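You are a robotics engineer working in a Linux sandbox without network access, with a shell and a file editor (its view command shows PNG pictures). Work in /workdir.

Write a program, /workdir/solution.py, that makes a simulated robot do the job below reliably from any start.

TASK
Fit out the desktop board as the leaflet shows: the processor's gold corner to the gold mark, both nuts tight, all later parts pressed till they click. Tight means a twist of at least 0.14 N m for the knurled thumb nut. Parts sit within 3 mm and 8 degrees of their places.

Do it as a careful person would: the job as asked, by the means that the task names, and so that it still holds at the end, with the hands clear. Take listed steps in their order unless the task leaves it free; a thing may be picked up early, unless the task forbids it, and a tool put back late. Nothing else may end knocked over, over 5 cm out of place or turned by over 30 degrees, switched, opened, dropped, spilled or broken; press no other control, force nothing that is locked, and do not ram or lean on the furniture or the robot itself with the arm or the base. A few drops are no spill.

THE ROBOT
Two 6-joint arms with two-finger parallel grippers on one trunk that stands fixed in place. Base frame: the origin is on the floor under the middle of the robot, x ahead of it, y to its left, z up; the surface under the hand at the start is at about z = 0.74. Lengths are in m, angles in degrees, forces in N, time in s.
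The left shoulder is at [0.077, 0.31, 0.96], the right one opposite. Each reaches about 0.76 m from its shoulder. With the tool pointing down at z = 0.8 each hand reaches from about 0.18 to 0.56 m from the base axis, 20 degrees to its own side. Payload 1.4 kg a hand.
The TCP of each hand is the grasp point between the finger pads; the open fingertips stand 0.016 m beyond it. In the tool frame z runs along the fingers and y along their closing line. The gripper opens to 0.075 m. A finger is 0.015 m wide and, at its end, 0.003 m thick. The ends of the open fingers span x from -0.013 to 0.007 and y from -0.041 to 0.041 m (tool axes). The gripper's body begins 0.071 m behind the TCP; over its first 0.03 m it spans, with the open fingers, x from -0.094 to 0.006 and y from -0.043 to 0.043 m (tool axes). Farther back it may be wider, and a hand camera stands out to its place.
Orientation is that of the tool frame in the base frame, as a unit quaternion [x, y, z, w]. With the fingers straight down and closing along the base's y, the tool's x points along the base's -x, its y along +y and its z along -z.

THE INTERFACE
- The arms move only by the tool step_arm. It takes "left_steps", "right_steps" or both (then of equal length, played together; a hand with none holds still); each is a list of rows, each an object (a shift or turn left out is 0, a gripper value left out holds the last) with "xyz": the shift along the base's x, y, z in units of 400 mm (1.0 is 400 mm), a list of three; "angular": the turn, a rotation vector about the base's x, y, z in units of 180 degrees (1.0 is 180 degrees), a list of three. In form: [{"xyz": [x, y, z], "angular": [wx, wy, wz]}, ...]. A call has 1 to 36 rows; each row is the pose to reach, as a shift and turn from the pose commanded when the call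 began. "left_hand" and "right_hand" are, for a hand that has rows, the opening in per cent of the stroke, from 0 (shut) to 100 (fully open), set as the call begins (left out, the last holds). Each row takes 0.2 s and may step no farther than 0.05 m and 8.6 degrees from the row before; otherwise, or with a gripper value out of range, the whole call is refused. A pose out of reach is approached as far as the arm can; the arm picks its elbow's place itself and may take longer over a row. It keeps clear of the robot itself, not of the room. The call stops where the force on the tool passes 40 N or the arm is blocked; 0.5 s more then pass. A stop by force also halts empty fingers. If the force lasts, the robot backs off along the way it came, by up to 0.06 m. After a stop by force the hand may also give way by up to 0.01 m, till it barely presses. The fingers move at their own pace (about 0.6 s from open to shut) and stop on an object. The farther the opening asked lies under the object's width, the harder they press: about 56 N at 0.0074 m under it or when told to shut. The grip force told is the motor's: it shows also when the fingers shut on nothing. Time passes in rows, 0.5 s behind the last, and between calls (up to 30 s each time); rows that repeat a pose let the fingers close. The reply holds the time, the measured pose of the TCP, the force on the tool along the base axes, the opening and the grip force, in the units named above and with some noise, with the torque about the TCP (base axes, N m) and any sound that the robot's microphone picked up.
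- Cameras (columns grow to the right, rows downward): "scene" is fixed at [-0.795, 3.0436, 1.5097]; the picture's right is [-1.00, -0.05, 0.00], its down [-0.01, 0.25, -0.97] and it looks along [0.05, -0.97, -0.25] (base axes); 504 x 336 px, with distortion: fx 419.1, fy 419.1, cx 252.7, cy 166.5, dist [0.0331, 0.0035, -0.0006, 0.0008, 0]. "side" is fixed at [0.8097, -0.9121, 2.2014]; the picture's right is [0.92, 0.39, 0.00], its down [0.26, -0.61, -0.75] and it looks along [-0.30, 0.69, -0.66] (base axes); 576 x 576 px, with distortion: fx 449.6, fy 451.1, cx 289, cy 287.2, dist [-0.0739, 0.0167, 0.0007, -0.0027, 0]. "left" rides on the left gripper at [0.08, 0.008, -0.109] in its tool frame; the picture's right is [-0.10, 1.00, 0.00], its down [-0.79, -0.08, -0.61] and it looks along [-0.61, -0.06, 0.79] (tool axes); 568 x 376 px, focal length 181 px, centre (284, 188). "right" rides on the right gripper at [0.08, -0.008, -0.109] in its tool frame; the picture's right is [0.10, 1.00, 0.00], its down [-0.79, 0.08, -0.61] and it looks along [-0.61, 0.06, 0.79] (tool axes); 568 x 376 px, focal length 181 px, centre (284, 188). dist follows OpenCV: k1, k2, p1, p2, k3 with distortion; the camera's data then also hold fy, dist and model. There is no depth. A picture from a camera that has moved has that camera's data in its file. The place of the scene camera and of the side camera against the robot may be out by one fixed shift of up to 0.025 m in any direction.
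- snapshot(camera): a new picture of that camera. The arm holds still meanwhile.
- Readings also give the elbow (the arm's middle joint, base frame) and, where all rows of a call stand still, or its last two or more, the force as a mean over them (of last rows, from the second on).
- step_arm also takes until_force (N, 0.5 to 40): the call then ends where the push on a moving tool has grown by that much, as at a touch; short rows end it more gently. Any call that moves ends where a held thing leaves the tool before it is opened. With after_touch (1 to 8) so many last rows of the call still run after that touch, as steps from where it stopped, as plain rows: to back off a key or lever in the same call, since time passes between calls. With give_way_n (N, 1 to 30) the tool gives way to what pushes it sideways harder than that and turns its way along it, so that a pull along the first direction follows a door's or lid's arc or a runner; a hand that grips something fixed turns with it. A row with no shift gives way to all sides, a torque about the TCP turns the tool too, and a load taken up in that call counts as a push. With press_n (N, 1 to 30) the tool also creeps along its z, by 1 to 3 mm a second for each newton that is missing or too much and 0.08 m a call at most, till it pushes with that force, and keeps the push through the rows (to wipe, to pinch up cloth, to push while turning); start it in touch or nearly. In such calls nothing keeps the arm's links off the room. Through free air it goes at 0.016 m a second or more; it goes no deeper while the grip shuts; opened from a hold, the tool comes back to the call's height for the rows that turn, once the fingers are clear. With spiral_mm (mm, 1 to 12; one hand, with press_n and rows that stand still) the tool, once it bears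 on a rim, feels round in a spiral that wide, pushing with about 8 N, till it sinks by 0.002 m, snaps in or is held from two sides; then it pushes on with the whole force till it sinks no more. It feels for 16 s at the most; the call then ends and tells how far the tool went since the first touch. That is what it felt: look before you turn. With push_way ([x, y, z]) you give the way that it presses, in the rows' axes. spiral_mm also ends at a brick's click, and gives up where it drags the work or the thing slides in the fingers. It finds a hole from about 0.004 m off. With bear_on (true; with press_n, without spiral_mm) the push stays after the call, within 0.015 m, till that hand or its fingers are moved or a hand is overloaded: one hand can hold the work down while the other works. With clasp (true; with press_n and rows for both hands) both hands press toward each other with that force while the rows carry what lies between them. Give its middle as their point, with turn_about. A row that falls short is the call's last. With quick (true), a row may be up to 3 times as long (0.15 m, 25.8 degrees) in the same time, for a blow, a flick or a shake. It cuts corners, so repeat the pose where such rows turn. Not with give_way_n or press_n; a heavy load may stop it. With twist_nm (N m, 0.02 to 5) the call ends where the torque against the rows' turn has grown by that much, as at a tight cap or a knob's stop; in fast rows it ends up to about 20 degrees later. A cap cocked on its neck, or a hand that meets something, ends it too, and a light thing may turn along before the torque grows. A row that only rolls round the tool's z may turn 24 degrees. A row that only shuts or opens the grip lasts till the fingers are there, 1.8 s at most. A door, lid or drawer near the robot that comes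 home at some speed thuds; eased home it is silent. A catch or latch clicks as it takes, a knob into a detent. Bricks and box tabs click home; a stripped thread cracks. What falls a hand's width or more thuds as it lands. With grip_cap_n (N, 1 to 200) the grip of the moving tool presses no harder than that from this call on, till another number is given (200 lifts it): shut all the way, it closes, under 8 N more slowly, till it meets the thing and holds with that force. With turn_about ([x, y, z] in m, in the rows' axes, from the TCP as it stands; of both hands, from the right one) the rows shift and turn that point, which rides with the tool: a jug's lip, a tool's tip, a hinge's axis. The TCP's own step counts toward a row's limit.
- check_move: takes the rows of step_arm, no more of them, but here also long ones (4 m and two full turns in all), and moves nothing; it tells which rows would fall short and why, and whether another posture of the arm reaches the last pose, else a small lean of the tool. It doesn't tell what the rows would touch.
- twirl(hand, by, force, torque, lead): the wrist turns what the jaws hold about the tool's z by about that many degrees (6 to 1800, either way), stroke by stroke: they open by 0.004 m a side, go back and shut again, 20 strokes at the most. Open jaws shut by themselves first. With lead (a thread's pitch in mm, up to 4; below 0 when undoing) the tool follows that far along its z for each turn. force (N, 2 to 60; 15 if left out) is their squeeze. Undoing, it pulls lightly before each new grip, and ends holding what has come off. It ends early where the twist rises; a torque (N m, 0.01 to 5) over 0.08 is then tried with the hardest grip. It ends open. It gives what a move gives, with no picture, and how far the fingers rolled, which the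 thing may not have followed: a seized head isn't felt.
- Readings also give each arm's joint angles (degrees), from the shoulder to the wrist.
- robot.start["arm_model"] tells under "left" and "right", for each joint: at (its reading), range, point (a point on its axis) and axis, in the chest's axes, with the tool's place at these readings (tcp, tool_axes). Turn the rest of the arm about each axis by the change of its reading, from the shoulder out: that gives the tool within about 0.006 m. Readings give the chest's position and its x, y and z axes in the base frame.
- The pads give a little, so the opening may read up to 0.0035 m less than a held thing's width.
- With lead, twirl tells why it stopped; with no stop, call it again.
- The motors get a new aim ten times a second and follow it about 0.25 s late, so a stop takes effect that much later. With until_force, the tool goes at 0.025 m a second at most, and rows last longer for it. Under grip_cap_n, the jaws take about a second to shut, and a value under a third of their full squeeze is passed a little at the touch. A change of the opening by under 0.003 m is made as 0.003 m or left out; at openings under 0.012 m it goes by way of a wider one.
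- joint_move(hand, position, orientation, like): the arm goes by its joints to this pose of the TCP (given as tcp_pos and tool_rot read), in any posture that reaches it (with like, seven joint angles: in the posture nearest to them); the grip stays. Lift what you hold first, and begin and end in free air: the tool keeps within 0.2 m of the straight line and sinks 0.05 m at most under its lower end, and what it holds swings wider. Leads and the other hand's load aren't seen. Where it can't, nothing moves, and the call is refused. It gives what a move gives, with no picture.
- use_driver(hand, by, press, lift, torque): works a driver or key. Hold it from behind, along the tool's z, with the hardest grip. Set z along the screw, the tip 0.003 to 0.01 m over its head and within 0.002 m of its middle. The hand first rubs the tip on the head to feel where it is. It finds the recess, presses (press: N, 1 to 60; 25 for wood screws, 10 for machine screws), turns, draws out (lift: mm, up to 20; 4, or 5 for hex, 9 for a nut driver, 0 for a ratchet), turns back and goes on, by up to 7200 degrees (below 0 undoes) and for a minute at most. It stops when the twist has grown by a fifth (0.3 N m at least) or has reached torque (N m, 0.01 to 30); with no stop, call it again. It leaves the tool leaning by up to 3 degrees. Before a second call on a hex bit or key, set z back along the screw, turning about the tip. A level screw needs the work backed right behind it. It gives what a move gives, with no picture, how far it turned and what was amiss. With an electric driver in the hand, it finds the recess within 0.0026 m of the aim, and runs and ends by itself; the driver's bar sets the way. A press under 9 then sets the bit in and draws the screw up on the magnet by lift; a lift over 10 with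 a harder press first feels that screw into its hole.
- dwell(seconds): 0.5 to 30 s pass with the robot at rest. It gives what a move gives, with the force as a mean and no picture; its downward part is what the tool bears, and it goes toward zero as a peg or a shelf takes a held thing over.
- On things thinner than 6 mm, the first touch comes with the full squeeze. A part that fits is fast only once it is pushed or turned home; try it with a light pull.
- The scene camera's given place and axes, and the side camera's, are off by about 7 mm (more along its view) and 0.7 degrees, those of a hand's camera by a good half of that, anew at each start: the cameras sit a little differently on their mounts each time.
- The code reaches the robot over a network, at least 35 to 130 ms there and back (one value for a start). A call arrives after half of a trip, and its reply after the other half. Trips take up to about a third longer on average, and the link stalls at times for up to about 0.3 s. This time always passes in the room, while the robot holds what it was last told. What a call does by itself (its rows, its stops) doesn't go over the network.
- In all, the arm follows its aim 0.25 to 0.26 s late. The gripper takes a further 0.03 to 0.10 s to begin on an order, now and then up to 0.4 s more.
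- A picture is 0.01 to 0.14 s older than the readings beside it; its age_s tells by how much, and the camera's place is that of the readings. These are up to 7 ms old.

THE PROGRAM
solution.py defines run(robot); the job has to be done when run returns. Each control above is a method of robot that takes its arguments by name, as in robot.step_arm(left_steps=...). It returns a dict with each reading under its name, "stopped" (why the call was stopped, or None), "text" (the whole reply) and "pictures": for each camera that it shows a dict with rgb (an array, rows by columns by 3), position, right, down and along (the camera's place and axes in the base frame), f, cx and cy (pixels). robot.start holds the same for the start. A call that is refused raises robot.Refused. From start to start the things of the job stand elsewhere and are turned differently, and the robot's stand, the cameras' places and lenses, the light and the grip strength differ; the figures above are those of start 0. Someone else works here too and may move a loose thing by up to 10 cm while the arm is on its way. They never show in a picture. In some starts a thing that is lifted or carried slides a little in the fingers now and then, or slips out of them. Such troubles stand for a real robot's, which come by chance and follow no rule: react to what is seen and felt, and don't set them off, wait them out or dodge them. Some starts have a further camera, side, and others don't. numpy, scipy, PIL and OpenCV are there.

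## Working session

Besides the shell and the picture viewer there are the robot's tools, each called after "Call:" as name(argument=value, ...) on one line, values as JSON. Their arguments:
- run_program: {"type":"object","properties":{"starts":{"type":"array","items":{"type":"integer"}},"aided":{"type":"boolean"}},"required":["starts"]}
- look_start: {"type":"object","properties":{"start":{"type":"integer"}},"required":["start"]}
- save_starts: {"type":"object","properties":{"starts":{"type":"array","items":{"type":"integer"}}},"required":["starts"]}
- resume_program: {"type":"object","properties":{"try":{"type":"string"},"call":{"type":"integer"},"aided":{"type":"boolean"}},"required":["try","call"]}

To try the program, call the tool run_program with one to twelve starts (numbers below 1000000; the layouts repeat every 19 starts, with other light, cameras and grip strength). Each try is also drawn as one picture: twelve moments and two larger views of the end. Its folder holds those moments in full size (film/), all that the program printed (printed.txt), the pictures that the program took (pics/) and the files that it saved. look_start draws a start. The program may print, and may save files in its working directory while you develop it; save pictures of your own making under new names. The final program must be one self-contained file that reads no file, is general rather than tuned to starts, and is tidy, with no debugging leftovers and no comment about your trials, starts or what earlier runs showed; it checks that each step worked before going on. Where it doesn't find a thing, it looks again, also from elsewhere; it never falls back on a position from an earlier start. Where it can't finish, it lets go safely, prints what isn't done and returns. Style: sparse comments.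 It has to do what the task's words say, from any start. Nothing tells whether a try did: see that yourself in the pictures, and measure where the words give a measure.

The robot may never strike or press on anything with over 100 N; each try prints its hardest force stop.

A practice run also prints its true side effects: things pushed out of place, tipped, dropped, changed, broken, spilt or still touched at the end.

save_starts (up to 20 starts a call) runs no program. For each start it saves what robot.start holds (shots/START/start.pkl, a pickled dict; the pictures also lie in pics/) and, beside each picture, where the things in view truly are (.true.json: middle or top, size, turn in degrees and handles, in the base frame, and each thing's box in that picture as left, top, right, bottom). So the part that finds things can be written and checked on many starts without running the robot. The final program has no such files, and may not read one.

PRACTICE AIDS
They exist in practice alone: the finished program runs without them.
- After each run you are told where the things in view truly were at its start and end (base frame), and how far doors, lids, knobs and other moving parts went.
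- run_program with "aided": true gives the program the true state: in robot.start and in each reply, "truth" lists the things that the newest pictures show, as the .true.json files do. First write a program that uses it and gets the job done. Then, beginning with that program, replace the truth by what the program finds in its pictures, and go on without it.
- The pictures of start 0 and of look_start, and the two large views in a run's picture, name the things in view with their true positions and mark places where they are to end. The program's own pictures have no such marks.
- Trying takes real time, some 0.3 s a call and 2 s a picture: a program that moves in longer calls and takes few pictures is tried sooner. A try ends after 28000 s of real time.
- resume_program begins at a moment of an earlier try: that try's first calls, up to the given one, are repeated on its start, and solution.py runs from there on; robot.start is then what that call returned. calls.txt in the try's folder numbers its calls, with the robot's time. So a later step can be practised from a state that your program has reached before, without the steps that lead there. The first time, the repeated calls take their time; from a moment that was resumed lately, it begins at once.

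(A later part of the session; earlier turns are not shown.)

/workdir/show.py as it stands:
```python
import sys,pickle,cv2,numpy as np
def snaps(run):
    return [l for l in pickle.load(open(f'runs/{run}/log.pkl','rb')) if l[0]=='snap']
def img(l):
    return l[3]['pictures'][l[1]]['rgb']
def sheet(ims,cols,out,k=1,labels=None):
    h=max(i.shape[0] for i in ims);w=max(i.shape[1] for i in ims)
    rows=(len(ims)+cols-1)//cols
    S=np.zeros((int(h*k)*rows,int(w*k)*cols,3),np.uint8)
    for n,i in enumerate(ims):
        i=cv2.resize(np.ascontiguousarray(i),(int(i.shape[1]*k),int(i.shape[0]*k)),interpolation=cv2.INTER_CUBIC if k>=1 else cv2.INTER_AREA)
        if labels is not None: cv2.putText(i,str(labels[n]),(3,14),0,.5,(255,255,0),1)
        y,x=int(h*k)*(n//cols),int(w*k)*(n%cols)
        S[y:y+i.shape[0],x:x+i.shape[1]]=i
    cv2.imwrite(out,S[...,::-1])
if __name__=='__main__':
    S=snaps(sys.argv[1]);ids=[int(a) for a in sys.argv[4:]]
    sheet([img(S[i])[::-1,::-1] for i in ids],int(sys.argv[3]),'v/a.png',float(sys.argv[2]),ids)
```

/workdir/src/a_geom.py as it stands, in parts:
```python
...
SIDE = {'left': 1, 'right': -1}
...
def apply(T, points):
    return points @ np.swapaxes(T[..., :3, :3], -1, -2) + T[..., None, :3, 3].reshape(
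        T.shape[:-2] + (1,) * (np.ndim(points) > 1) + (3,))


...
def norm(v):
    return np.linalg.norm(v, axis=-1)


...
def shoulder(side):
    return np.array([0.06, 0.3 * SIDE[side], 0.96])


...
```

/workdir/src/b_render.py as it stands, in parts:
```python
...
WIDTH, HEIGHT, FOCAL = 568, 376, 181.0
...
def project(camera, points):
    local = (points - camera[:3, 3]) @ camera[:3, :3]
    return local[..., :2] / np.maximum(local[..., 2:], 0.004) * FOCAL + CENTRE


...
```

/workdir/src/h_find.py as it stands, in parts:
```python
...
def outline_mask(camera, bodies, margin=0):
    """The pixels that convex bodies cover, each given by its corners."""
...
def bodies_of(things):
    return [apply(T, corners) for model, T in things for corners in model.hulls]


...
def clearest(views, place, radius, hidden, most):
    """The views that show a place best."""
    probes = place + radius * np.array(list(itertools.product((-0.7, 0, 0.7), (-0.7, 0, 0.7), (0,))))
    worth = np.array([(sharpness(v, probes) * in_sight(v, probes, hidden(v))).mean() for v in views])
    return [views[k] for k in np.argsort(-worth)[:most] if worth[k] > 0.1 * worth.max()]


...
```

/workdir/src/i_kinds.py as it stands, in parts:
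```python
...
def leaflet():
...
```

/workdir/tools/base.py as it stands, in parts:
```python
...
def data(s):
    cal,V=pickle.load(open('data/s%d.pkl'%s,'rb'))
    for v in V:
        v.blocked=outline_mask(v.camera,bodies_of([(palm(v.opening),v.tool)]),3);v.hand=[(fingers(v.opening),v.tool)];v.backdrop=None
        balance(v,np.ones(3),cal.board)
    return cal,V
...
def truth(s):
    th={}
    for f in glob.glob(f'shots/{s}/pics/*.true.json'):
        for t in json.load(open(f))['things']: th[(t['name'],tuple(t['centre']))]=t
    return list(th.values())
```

View /workdir/v/leaflet.png

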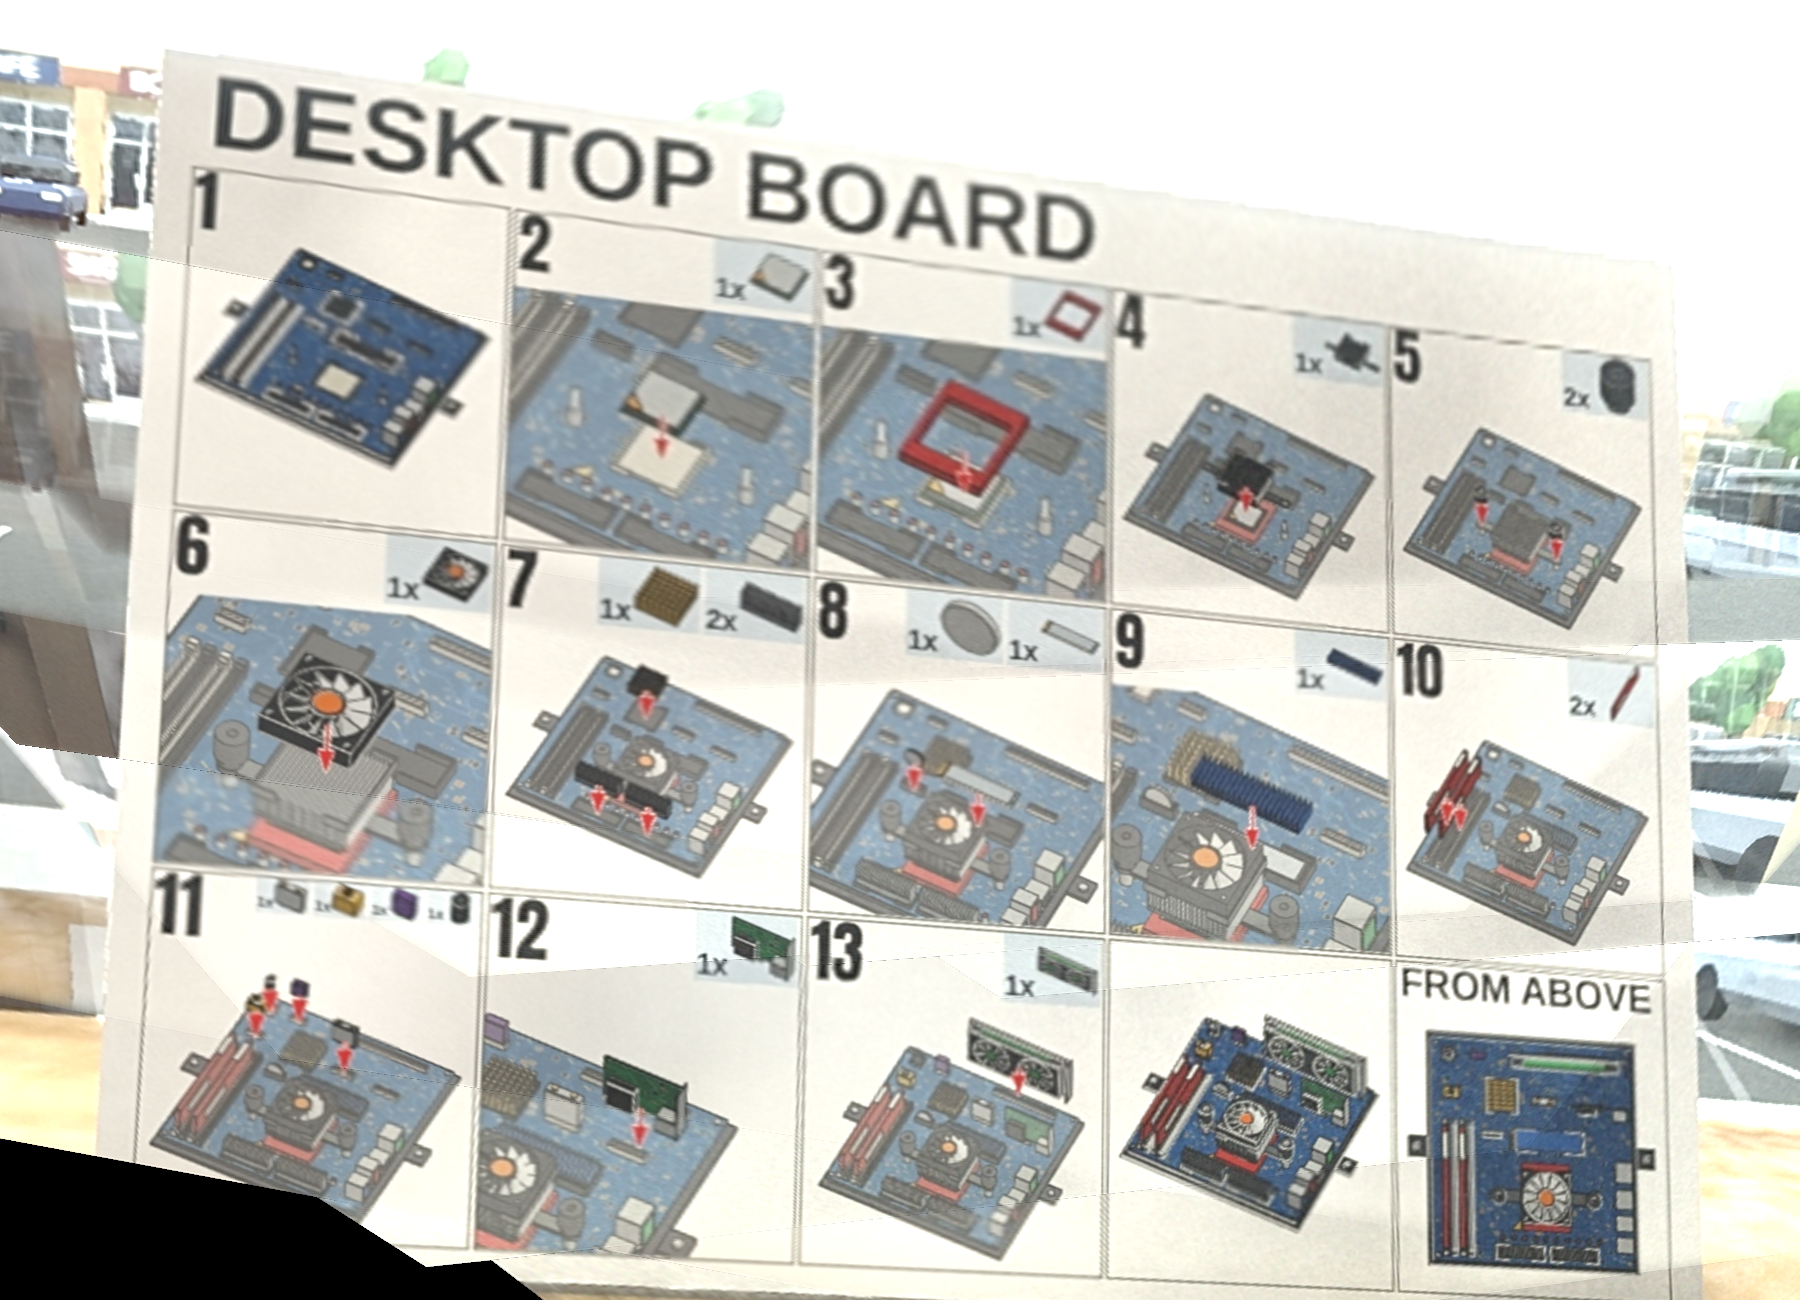

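```bash
cd /workdir; python t46.py 0 2 5 8; python - <<'E'
exec(open('tools/base.py').read())
for t in truth(0): print(t)
E
```

```text
0 t 1.6 3.4 [-225.14 -411.54  162.94  414.9 ] proc899:0.58 sock1923:0.93 cool242:0.22/84:0.21 thum212:0.63/211:0.49 thum211:0.49/193:0.39 fan1126:0.55/533:0.66 squa long735:0.63/693:0.57 long693:0.57/685:0.56 cloc77:0.49/77:0.49 stic463:0.31 driv669:0.44 memo670:0.46 memo869:0.38 secu174:0.49 buzz58:0.50/24:0.25 star wire506:0.59/176:0.62 netw2042:0.65/920:0.52 vide2580:0.54/184:0.05
2 t 1.5 3.5 [-225.51 -421.65  162.2   412.42] proc862:0.56 sock1713:0.84 cool12:0.04/-417:-0.12 thum216:0.45/135:0.54 thum170:0.28/135:0.54 fan404:0.12/87:0.03 squa long332:0.28/301:0.25 long160:0.17/127:0.37 cloc74:0.29/46:0.26 stic478:0.32/71:0.17 driv72:0.11/-8:-0.02 memo849:0.46 memo806:0.42 secu246:0.54 buzz149:0.49/71:0.26 star150:0.31 wire673:0.66/3:0.03 netw1375:0.60/958:0.42 vide375:0.29/4:0.01
5 t 1.5 3.1 [-224.44 -408.23  160.1   411.44] proc771:0.50 sock1832:0.85 cool-117:-0.08/-663:-0.16 thum213:0.60/177:0.56 thum85:0.13/84:0.22 fan1035:0.31/1000:0.30 squa long552:0.53/535:0.52 long363:0.37/358:0.37 cloc17:0.58/13:0.51 stic383:0.30 driv429:0.37 memo721:0.47 memo759:0.36 secu200:0.46 buzz106:0.56/80:0.27 star244:0.54 wire397:0.42/160:0.43 netw1605:0.52/1017:0.66 vide909:0.31/-343:-0.22
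8 t 1.5 2.9 [-224.33 -410.39  159.98  409.33] proc507:0.53 sock1754:0.81 cool3459:0.81/825:0.17 thum232:0.66/218:0.68 thum113:0.19/92:0.15 fan1173:0.37/1123:0.34 squa long708:0.70/694:0.68 long691:0.60/402:0.87 cloc102:0.47/100:0.43 stic473:0.30 driv681:0.40 memo902:0.54 memo703:0.43 secu-38:-0.12 buzz146:0.52/122:0.44 star223:0.49 wire490:0.72/194:0.43 netw1707:0.63/1087:0.67 vide2130:0.31
{'name': 'desktop processor', 'centre': [0.407, -0.19, 0.756], 'size': [0.04, 0.04, 0.007], 'yaw': -89.0, 'tilt': 0, 'foot_top_z': [0.753, 0.76], 'box': [27, 193, 55, 208]}
{'name': 'socket frame', 'centre': [0.417, -0.317, 0.757], 'size': [0.058, 0.074, 0.008], 'yaw': -89.0, 'tilt': 0, 'foot_top_z': [0.753, 0.761], 'box': [0, 197, 22, 220]}
{'name': 'finned cooler', 'centre': [0.392, -0.056, 0.757], 'size': [0.132, 0.062, 0.034], 'yaw': -97.0, 'tilt': 0, 'foot_top_z': [0.74, 0.774], 'box': [58, 180, 117, 207]}
{'name': 'knurled thumb nut', 'centre': [0.735, -0.017, 0.752], 'size': [0.02, 0.02, 0.024], 'yaw': -45.0, 'tilt': 0, 'foot_top_z': [0.74, 0.764], 'box': [159, 269, 168, 278]}
{'name': 'knurled thumb nut', 'centre': [0.62, -0.183, 0.752], 'size': [0.02, 0.02, 0.024], 'yaw': -167.0, 'tilt': 0, 'foot_top_z': [0.74, 0.764], 'box': [91, 250, 104, 259]}
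{'name': 'cooler fan', 'centre': [0.595, -0.271, 0.747], 'size': [0.058, 0.058, 0.015], 'yaw': 56.0, 'tilt': 0, 'foot_top_z': [0.74, 0.755], 'box': [54, 239, 81, 259]}
{'name': 'red memory stick', 'centre': [0.435, 0.401, 0.763], 'size': [0.007, 0.133, 0.034], 'yaw': -91.0, 'tilt': 0, 'foot_top_z': [0.746, 0.78], 'box': [269, 169, 278, 222]}
{'name': 'red memory stick', 'centre': [0.435, 0.355, 0.763], 'size': [0.007, 0.133, 0.034], 'yaw': -91.0, 'tilt': 0, 'foot_top_z': [0.746, 0.78], 'box': [247, 170, 261, 223]}
{'name': 'stick drive', 'centre': [0.488, -0.204, 0.755], 'size': [0.08, 0.022, 0.004], 'yaw': -89.0, 'tilt': 0, 'foot_top_z': [0.753, 0.757], 'box': [43, 220, 76, 228]}
{'name': 'drive heat sink', 'centre': [0.493, -0.314, 0.758], 'size': [0.08, 0.022, 0.011], 'yaw': -89.0, 'tilt': 0, 'foot_top_z': [0.753, 0.764], 'box': [5, 224, 41, 234]}
{'name': 'long heat sink', 'centre': [0.702, -0.184, 0.747], 'size': [0.056, 0.014, 0.024], 'yaw': 73.0, 'tilt': 90, 'foot_top_z': [0.74, 0.754], 'box': [103, 263, 125, 273]}
{'name': 'long heat sink', 'centre': [0.376, 0.062, 0.747], 'size': [0.056, 0.014, 0.024], 'yaw': 50.0, 'tilt': 90, 'foot_top_z': [0.74, 0.754], 'box': [115, 171, 146, 192]}
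{'name': 'square heat sink', 'centre': [0.712, 0.308, 0.747], 'size': [0.036, 0.036, 0.015], 'yaw': 173.0, 'tilt': 0, 'foot_top_z': [0.74, 0.755]}
{'name': 'twin fan video card', 'centre': [0.647, 0.318, 0.781], 'size': [0.147, 0.017, 0.07], 'yaw': -91.0, 'tilt': 0, 'foot_top_z': [0.746, 0.816], 'box': [246, 250, 279, 272]}
{'name': 'fast network card', 'centre': [0.44, 0.233, 0.75], 'size': [0.069, 0.016, 0.054], 'yaw': -141.0, 'tilt': 90, 'foot_top_z': [0.738, 0.762], 'box': [190, 184, 219, 211]}
{'name': 'wireless module', 'centre': [0.422, 0.147, 0.747], 'size': [0.03, 0.009, 0.032], 'yaw': 1.0, 'tilt': 90, 'foot_top_z': [0.74, 0.753], 'box': [164, 189, 181, 201]}
```

View /workdir/v/a.png

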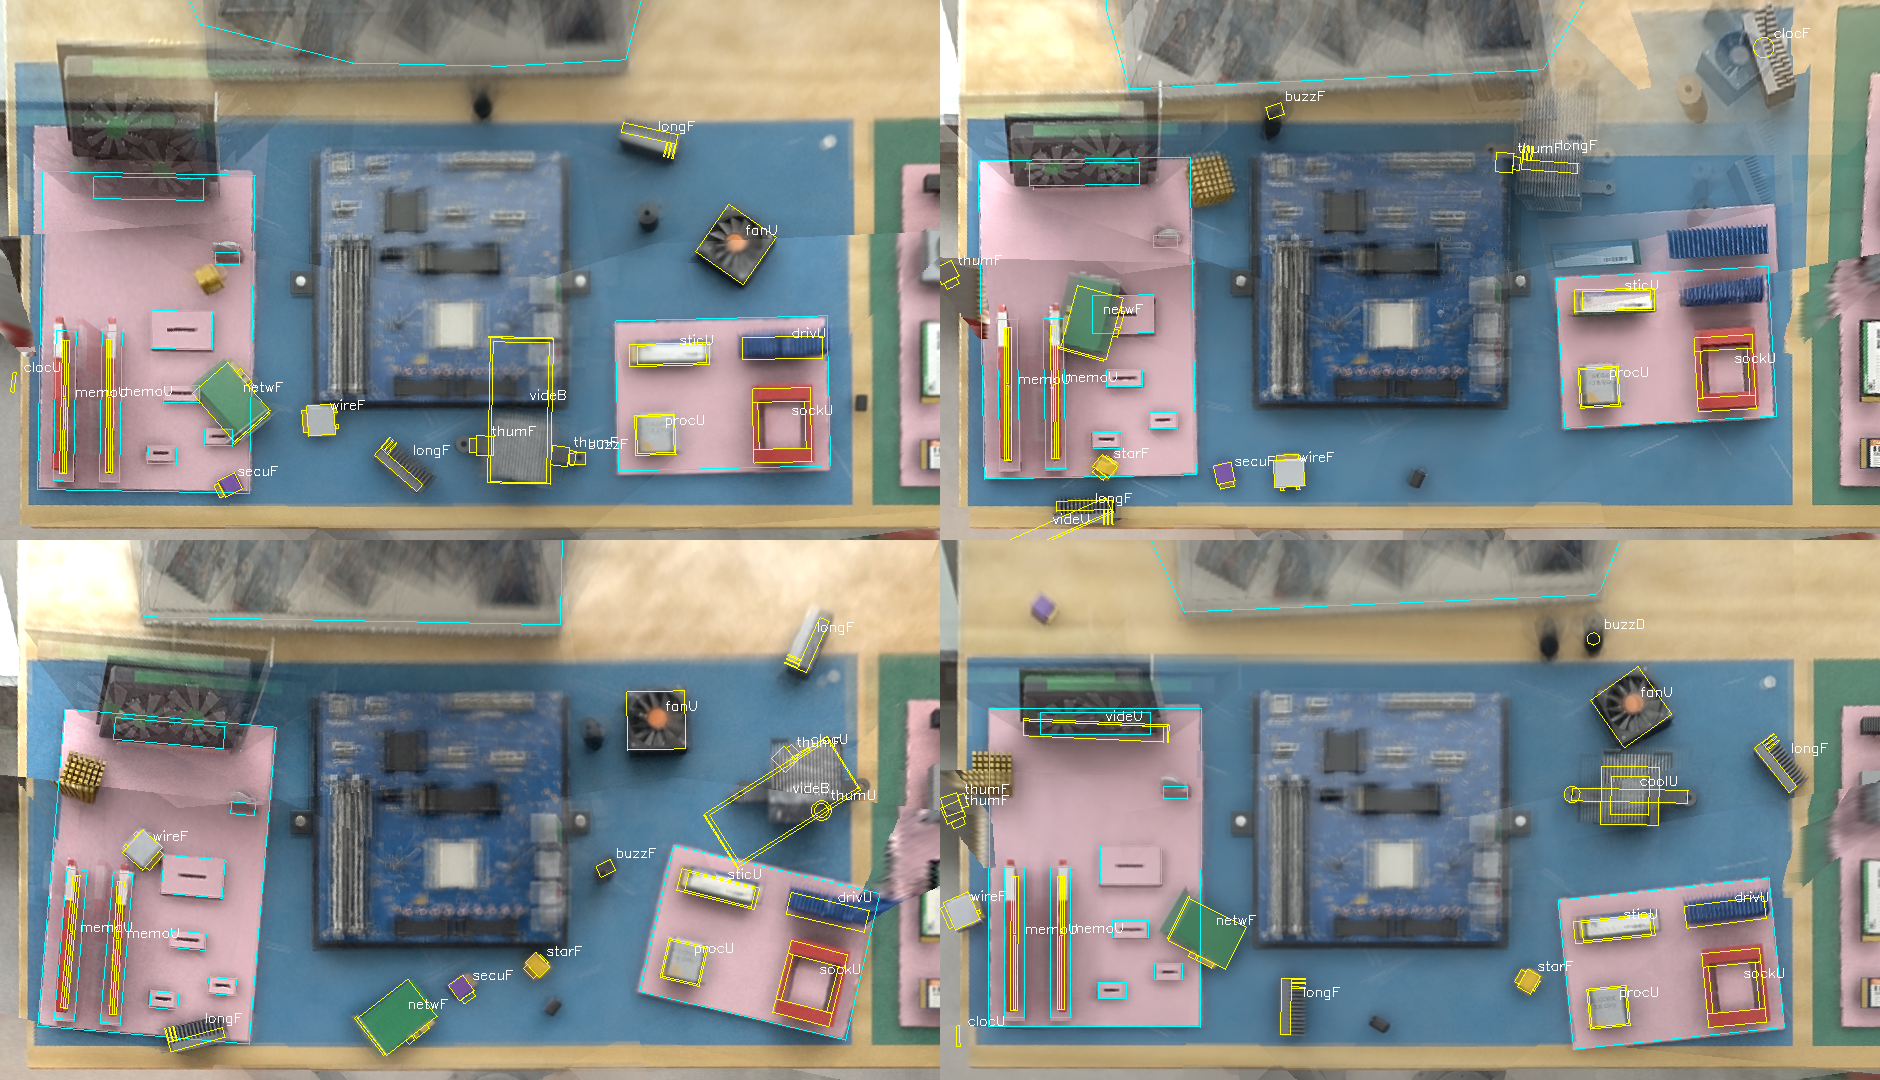

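```bash
cd /workdir
python - <<'E'
exec(open('tools/base.py').read())
P=pickle.load(open('data/poses.pkl','rb'))
print(type(P),list(P)[:3]);k=list(P)[0];print(type(P[k]), (P[k][:2] if isinstance(P[k],list) else P[k]))
for s in range(19):
    th=truth(s);o=[]
    for t in th:
        c=np.array(t['centre']);d=min(norm((c-shoulder(a))[:2]) for a in SIDE)
        if d>.63 and 'board' not in t['name'] and 'leaf' not in t['name']: o.append('%s %.3f'%(t['name'].split()[-2][:6]+t['name'].split()[-1][:4] if ' ' in t['name'] else t['name'],d))
    print(s,len(th),o)
print(set(t['name'] for s in range(19) for t in truth(s)))
E
```

```text
<class 'dict'> [0, 1, 2]
<class 'list'> [('processor', array([[ 1.  , -0.04, -0.01,  0.4 ],
       [ 0.04,  1.  , -0.  , -0.18],
       [ 0.01,  0.  ,  1.  ,  0.76],
       [ 0.  ,  0.  ,  0.  ,  1.  ]]), np.float64(0.9002621178962571)), ('socket frame', array([[ 1.  , -0.05, -0.  ,  0.41],
       [ 0.05,  1.  , -0.  , -0.31],
       [ 0.  ,  0.  ,  1.  ,  0.75],
       [ 0.  ,  0.  ,  0.  ,  1.  ]]), np.float64(0.9450747991815301))]
0 16 ['thumbnut 0.732', 'heatsink 0.652', 'heatsink 0.652']
1 16 ['thumbnut 0.639', 'coolerfan 0.685']
2 16 ['thumbnut 0.643', 'coolerfan 0.724']
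3 16 ['thumbnut 0.676']
4 16 []
5 16 ['heatsink 0.684']
6 16 []
7 16 ['coolerfan 0.671']
8 16 ['thumbnut 0.635', 'thumbnut 0.633']
9 16 ['coolerfan 0.728']
10 16 ['thumbnut 0.726']
11 16 ['thumbnut 0.646', 'coolerfan 0.728', 'videocard 0.642']
12 16 ['wirelemodu 0.640']
13 16 ['thumbnut 0.633', 'coolerfan 0.661', 'heatsink 0.632']
14 16 ['heatsink 0.710', 'heatsink 0.632']
15 16 ['thumbnut 0.681', 'heatsink 0.726']
16 16 ['thumbnut 0.682', 'coolerfan 0.664']
17 16 ['coolerfan 0.683', 'heatsink 0.656', 'heatsink 0.687']
18 16 ['finnedcool 0.723', 'heatsink 0.698']
{'fast network card', 'desktop processor', 'red memory stick', 'finned cooler', 'square heat sink', 'long heat sink', 'cooler fan', 'knurled thumb nut', 'drive heat sink', 'twin fan video card', 'clock cell', 'security module', 'socket frame', 'wireless module', 'stick drive'}
```

```bash
cd /workdir; cat > t48.py <<'E'
exec(open('tools/base.py').read())
P=pickle.load(open('data/poses.pkl','rb'));kinds={k.name:k for st in leaflet() for k in st}
rows=[]
for s in (0,2,5,8,10,13,16):
    cal,V=data(s);row=[]
    for name,T,sh in P[s]:
        if name in('thumb nut','square heat sink','cooler','long heat sink','fan','network card','video card'):
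            k=kinds[name];c=apply(T,k.model.middle);vs=clearest(V,c,k.radius,lambda v:v.blocked|outline_mask(v.camera,bodies_of(v.hand)),1)
            v=vs[0];u=project(v.camera,c);r=int(max(16,1.5*k.radius*FOCAL/((c-v.camera[:3,3])@v.camera[:3,2])))
            im=cv2.getRectSubPix(np.clip(v.pixels/v.gain,0,255).astype(np.uint8),(2*r,2*r),tuple(u));im=cv2.resize(im,(170,170),interpolation=cv2.INTER_CUBIC)[::-1,::-1].copy()
            cv2.putText(im,'%d %s %.2f'%(s,name[:4],sh),(2,12),0,.45,(255,255,0),1);row.append(im)
    while len(row)<9: row.append(row[0]*0)
    rows.append(np.hstack(row[:9]))
cv2.imwrite('v/a.png',np.vstack(rows)[...,::-1])
E
python t48.py
```

```text
(no output)
```

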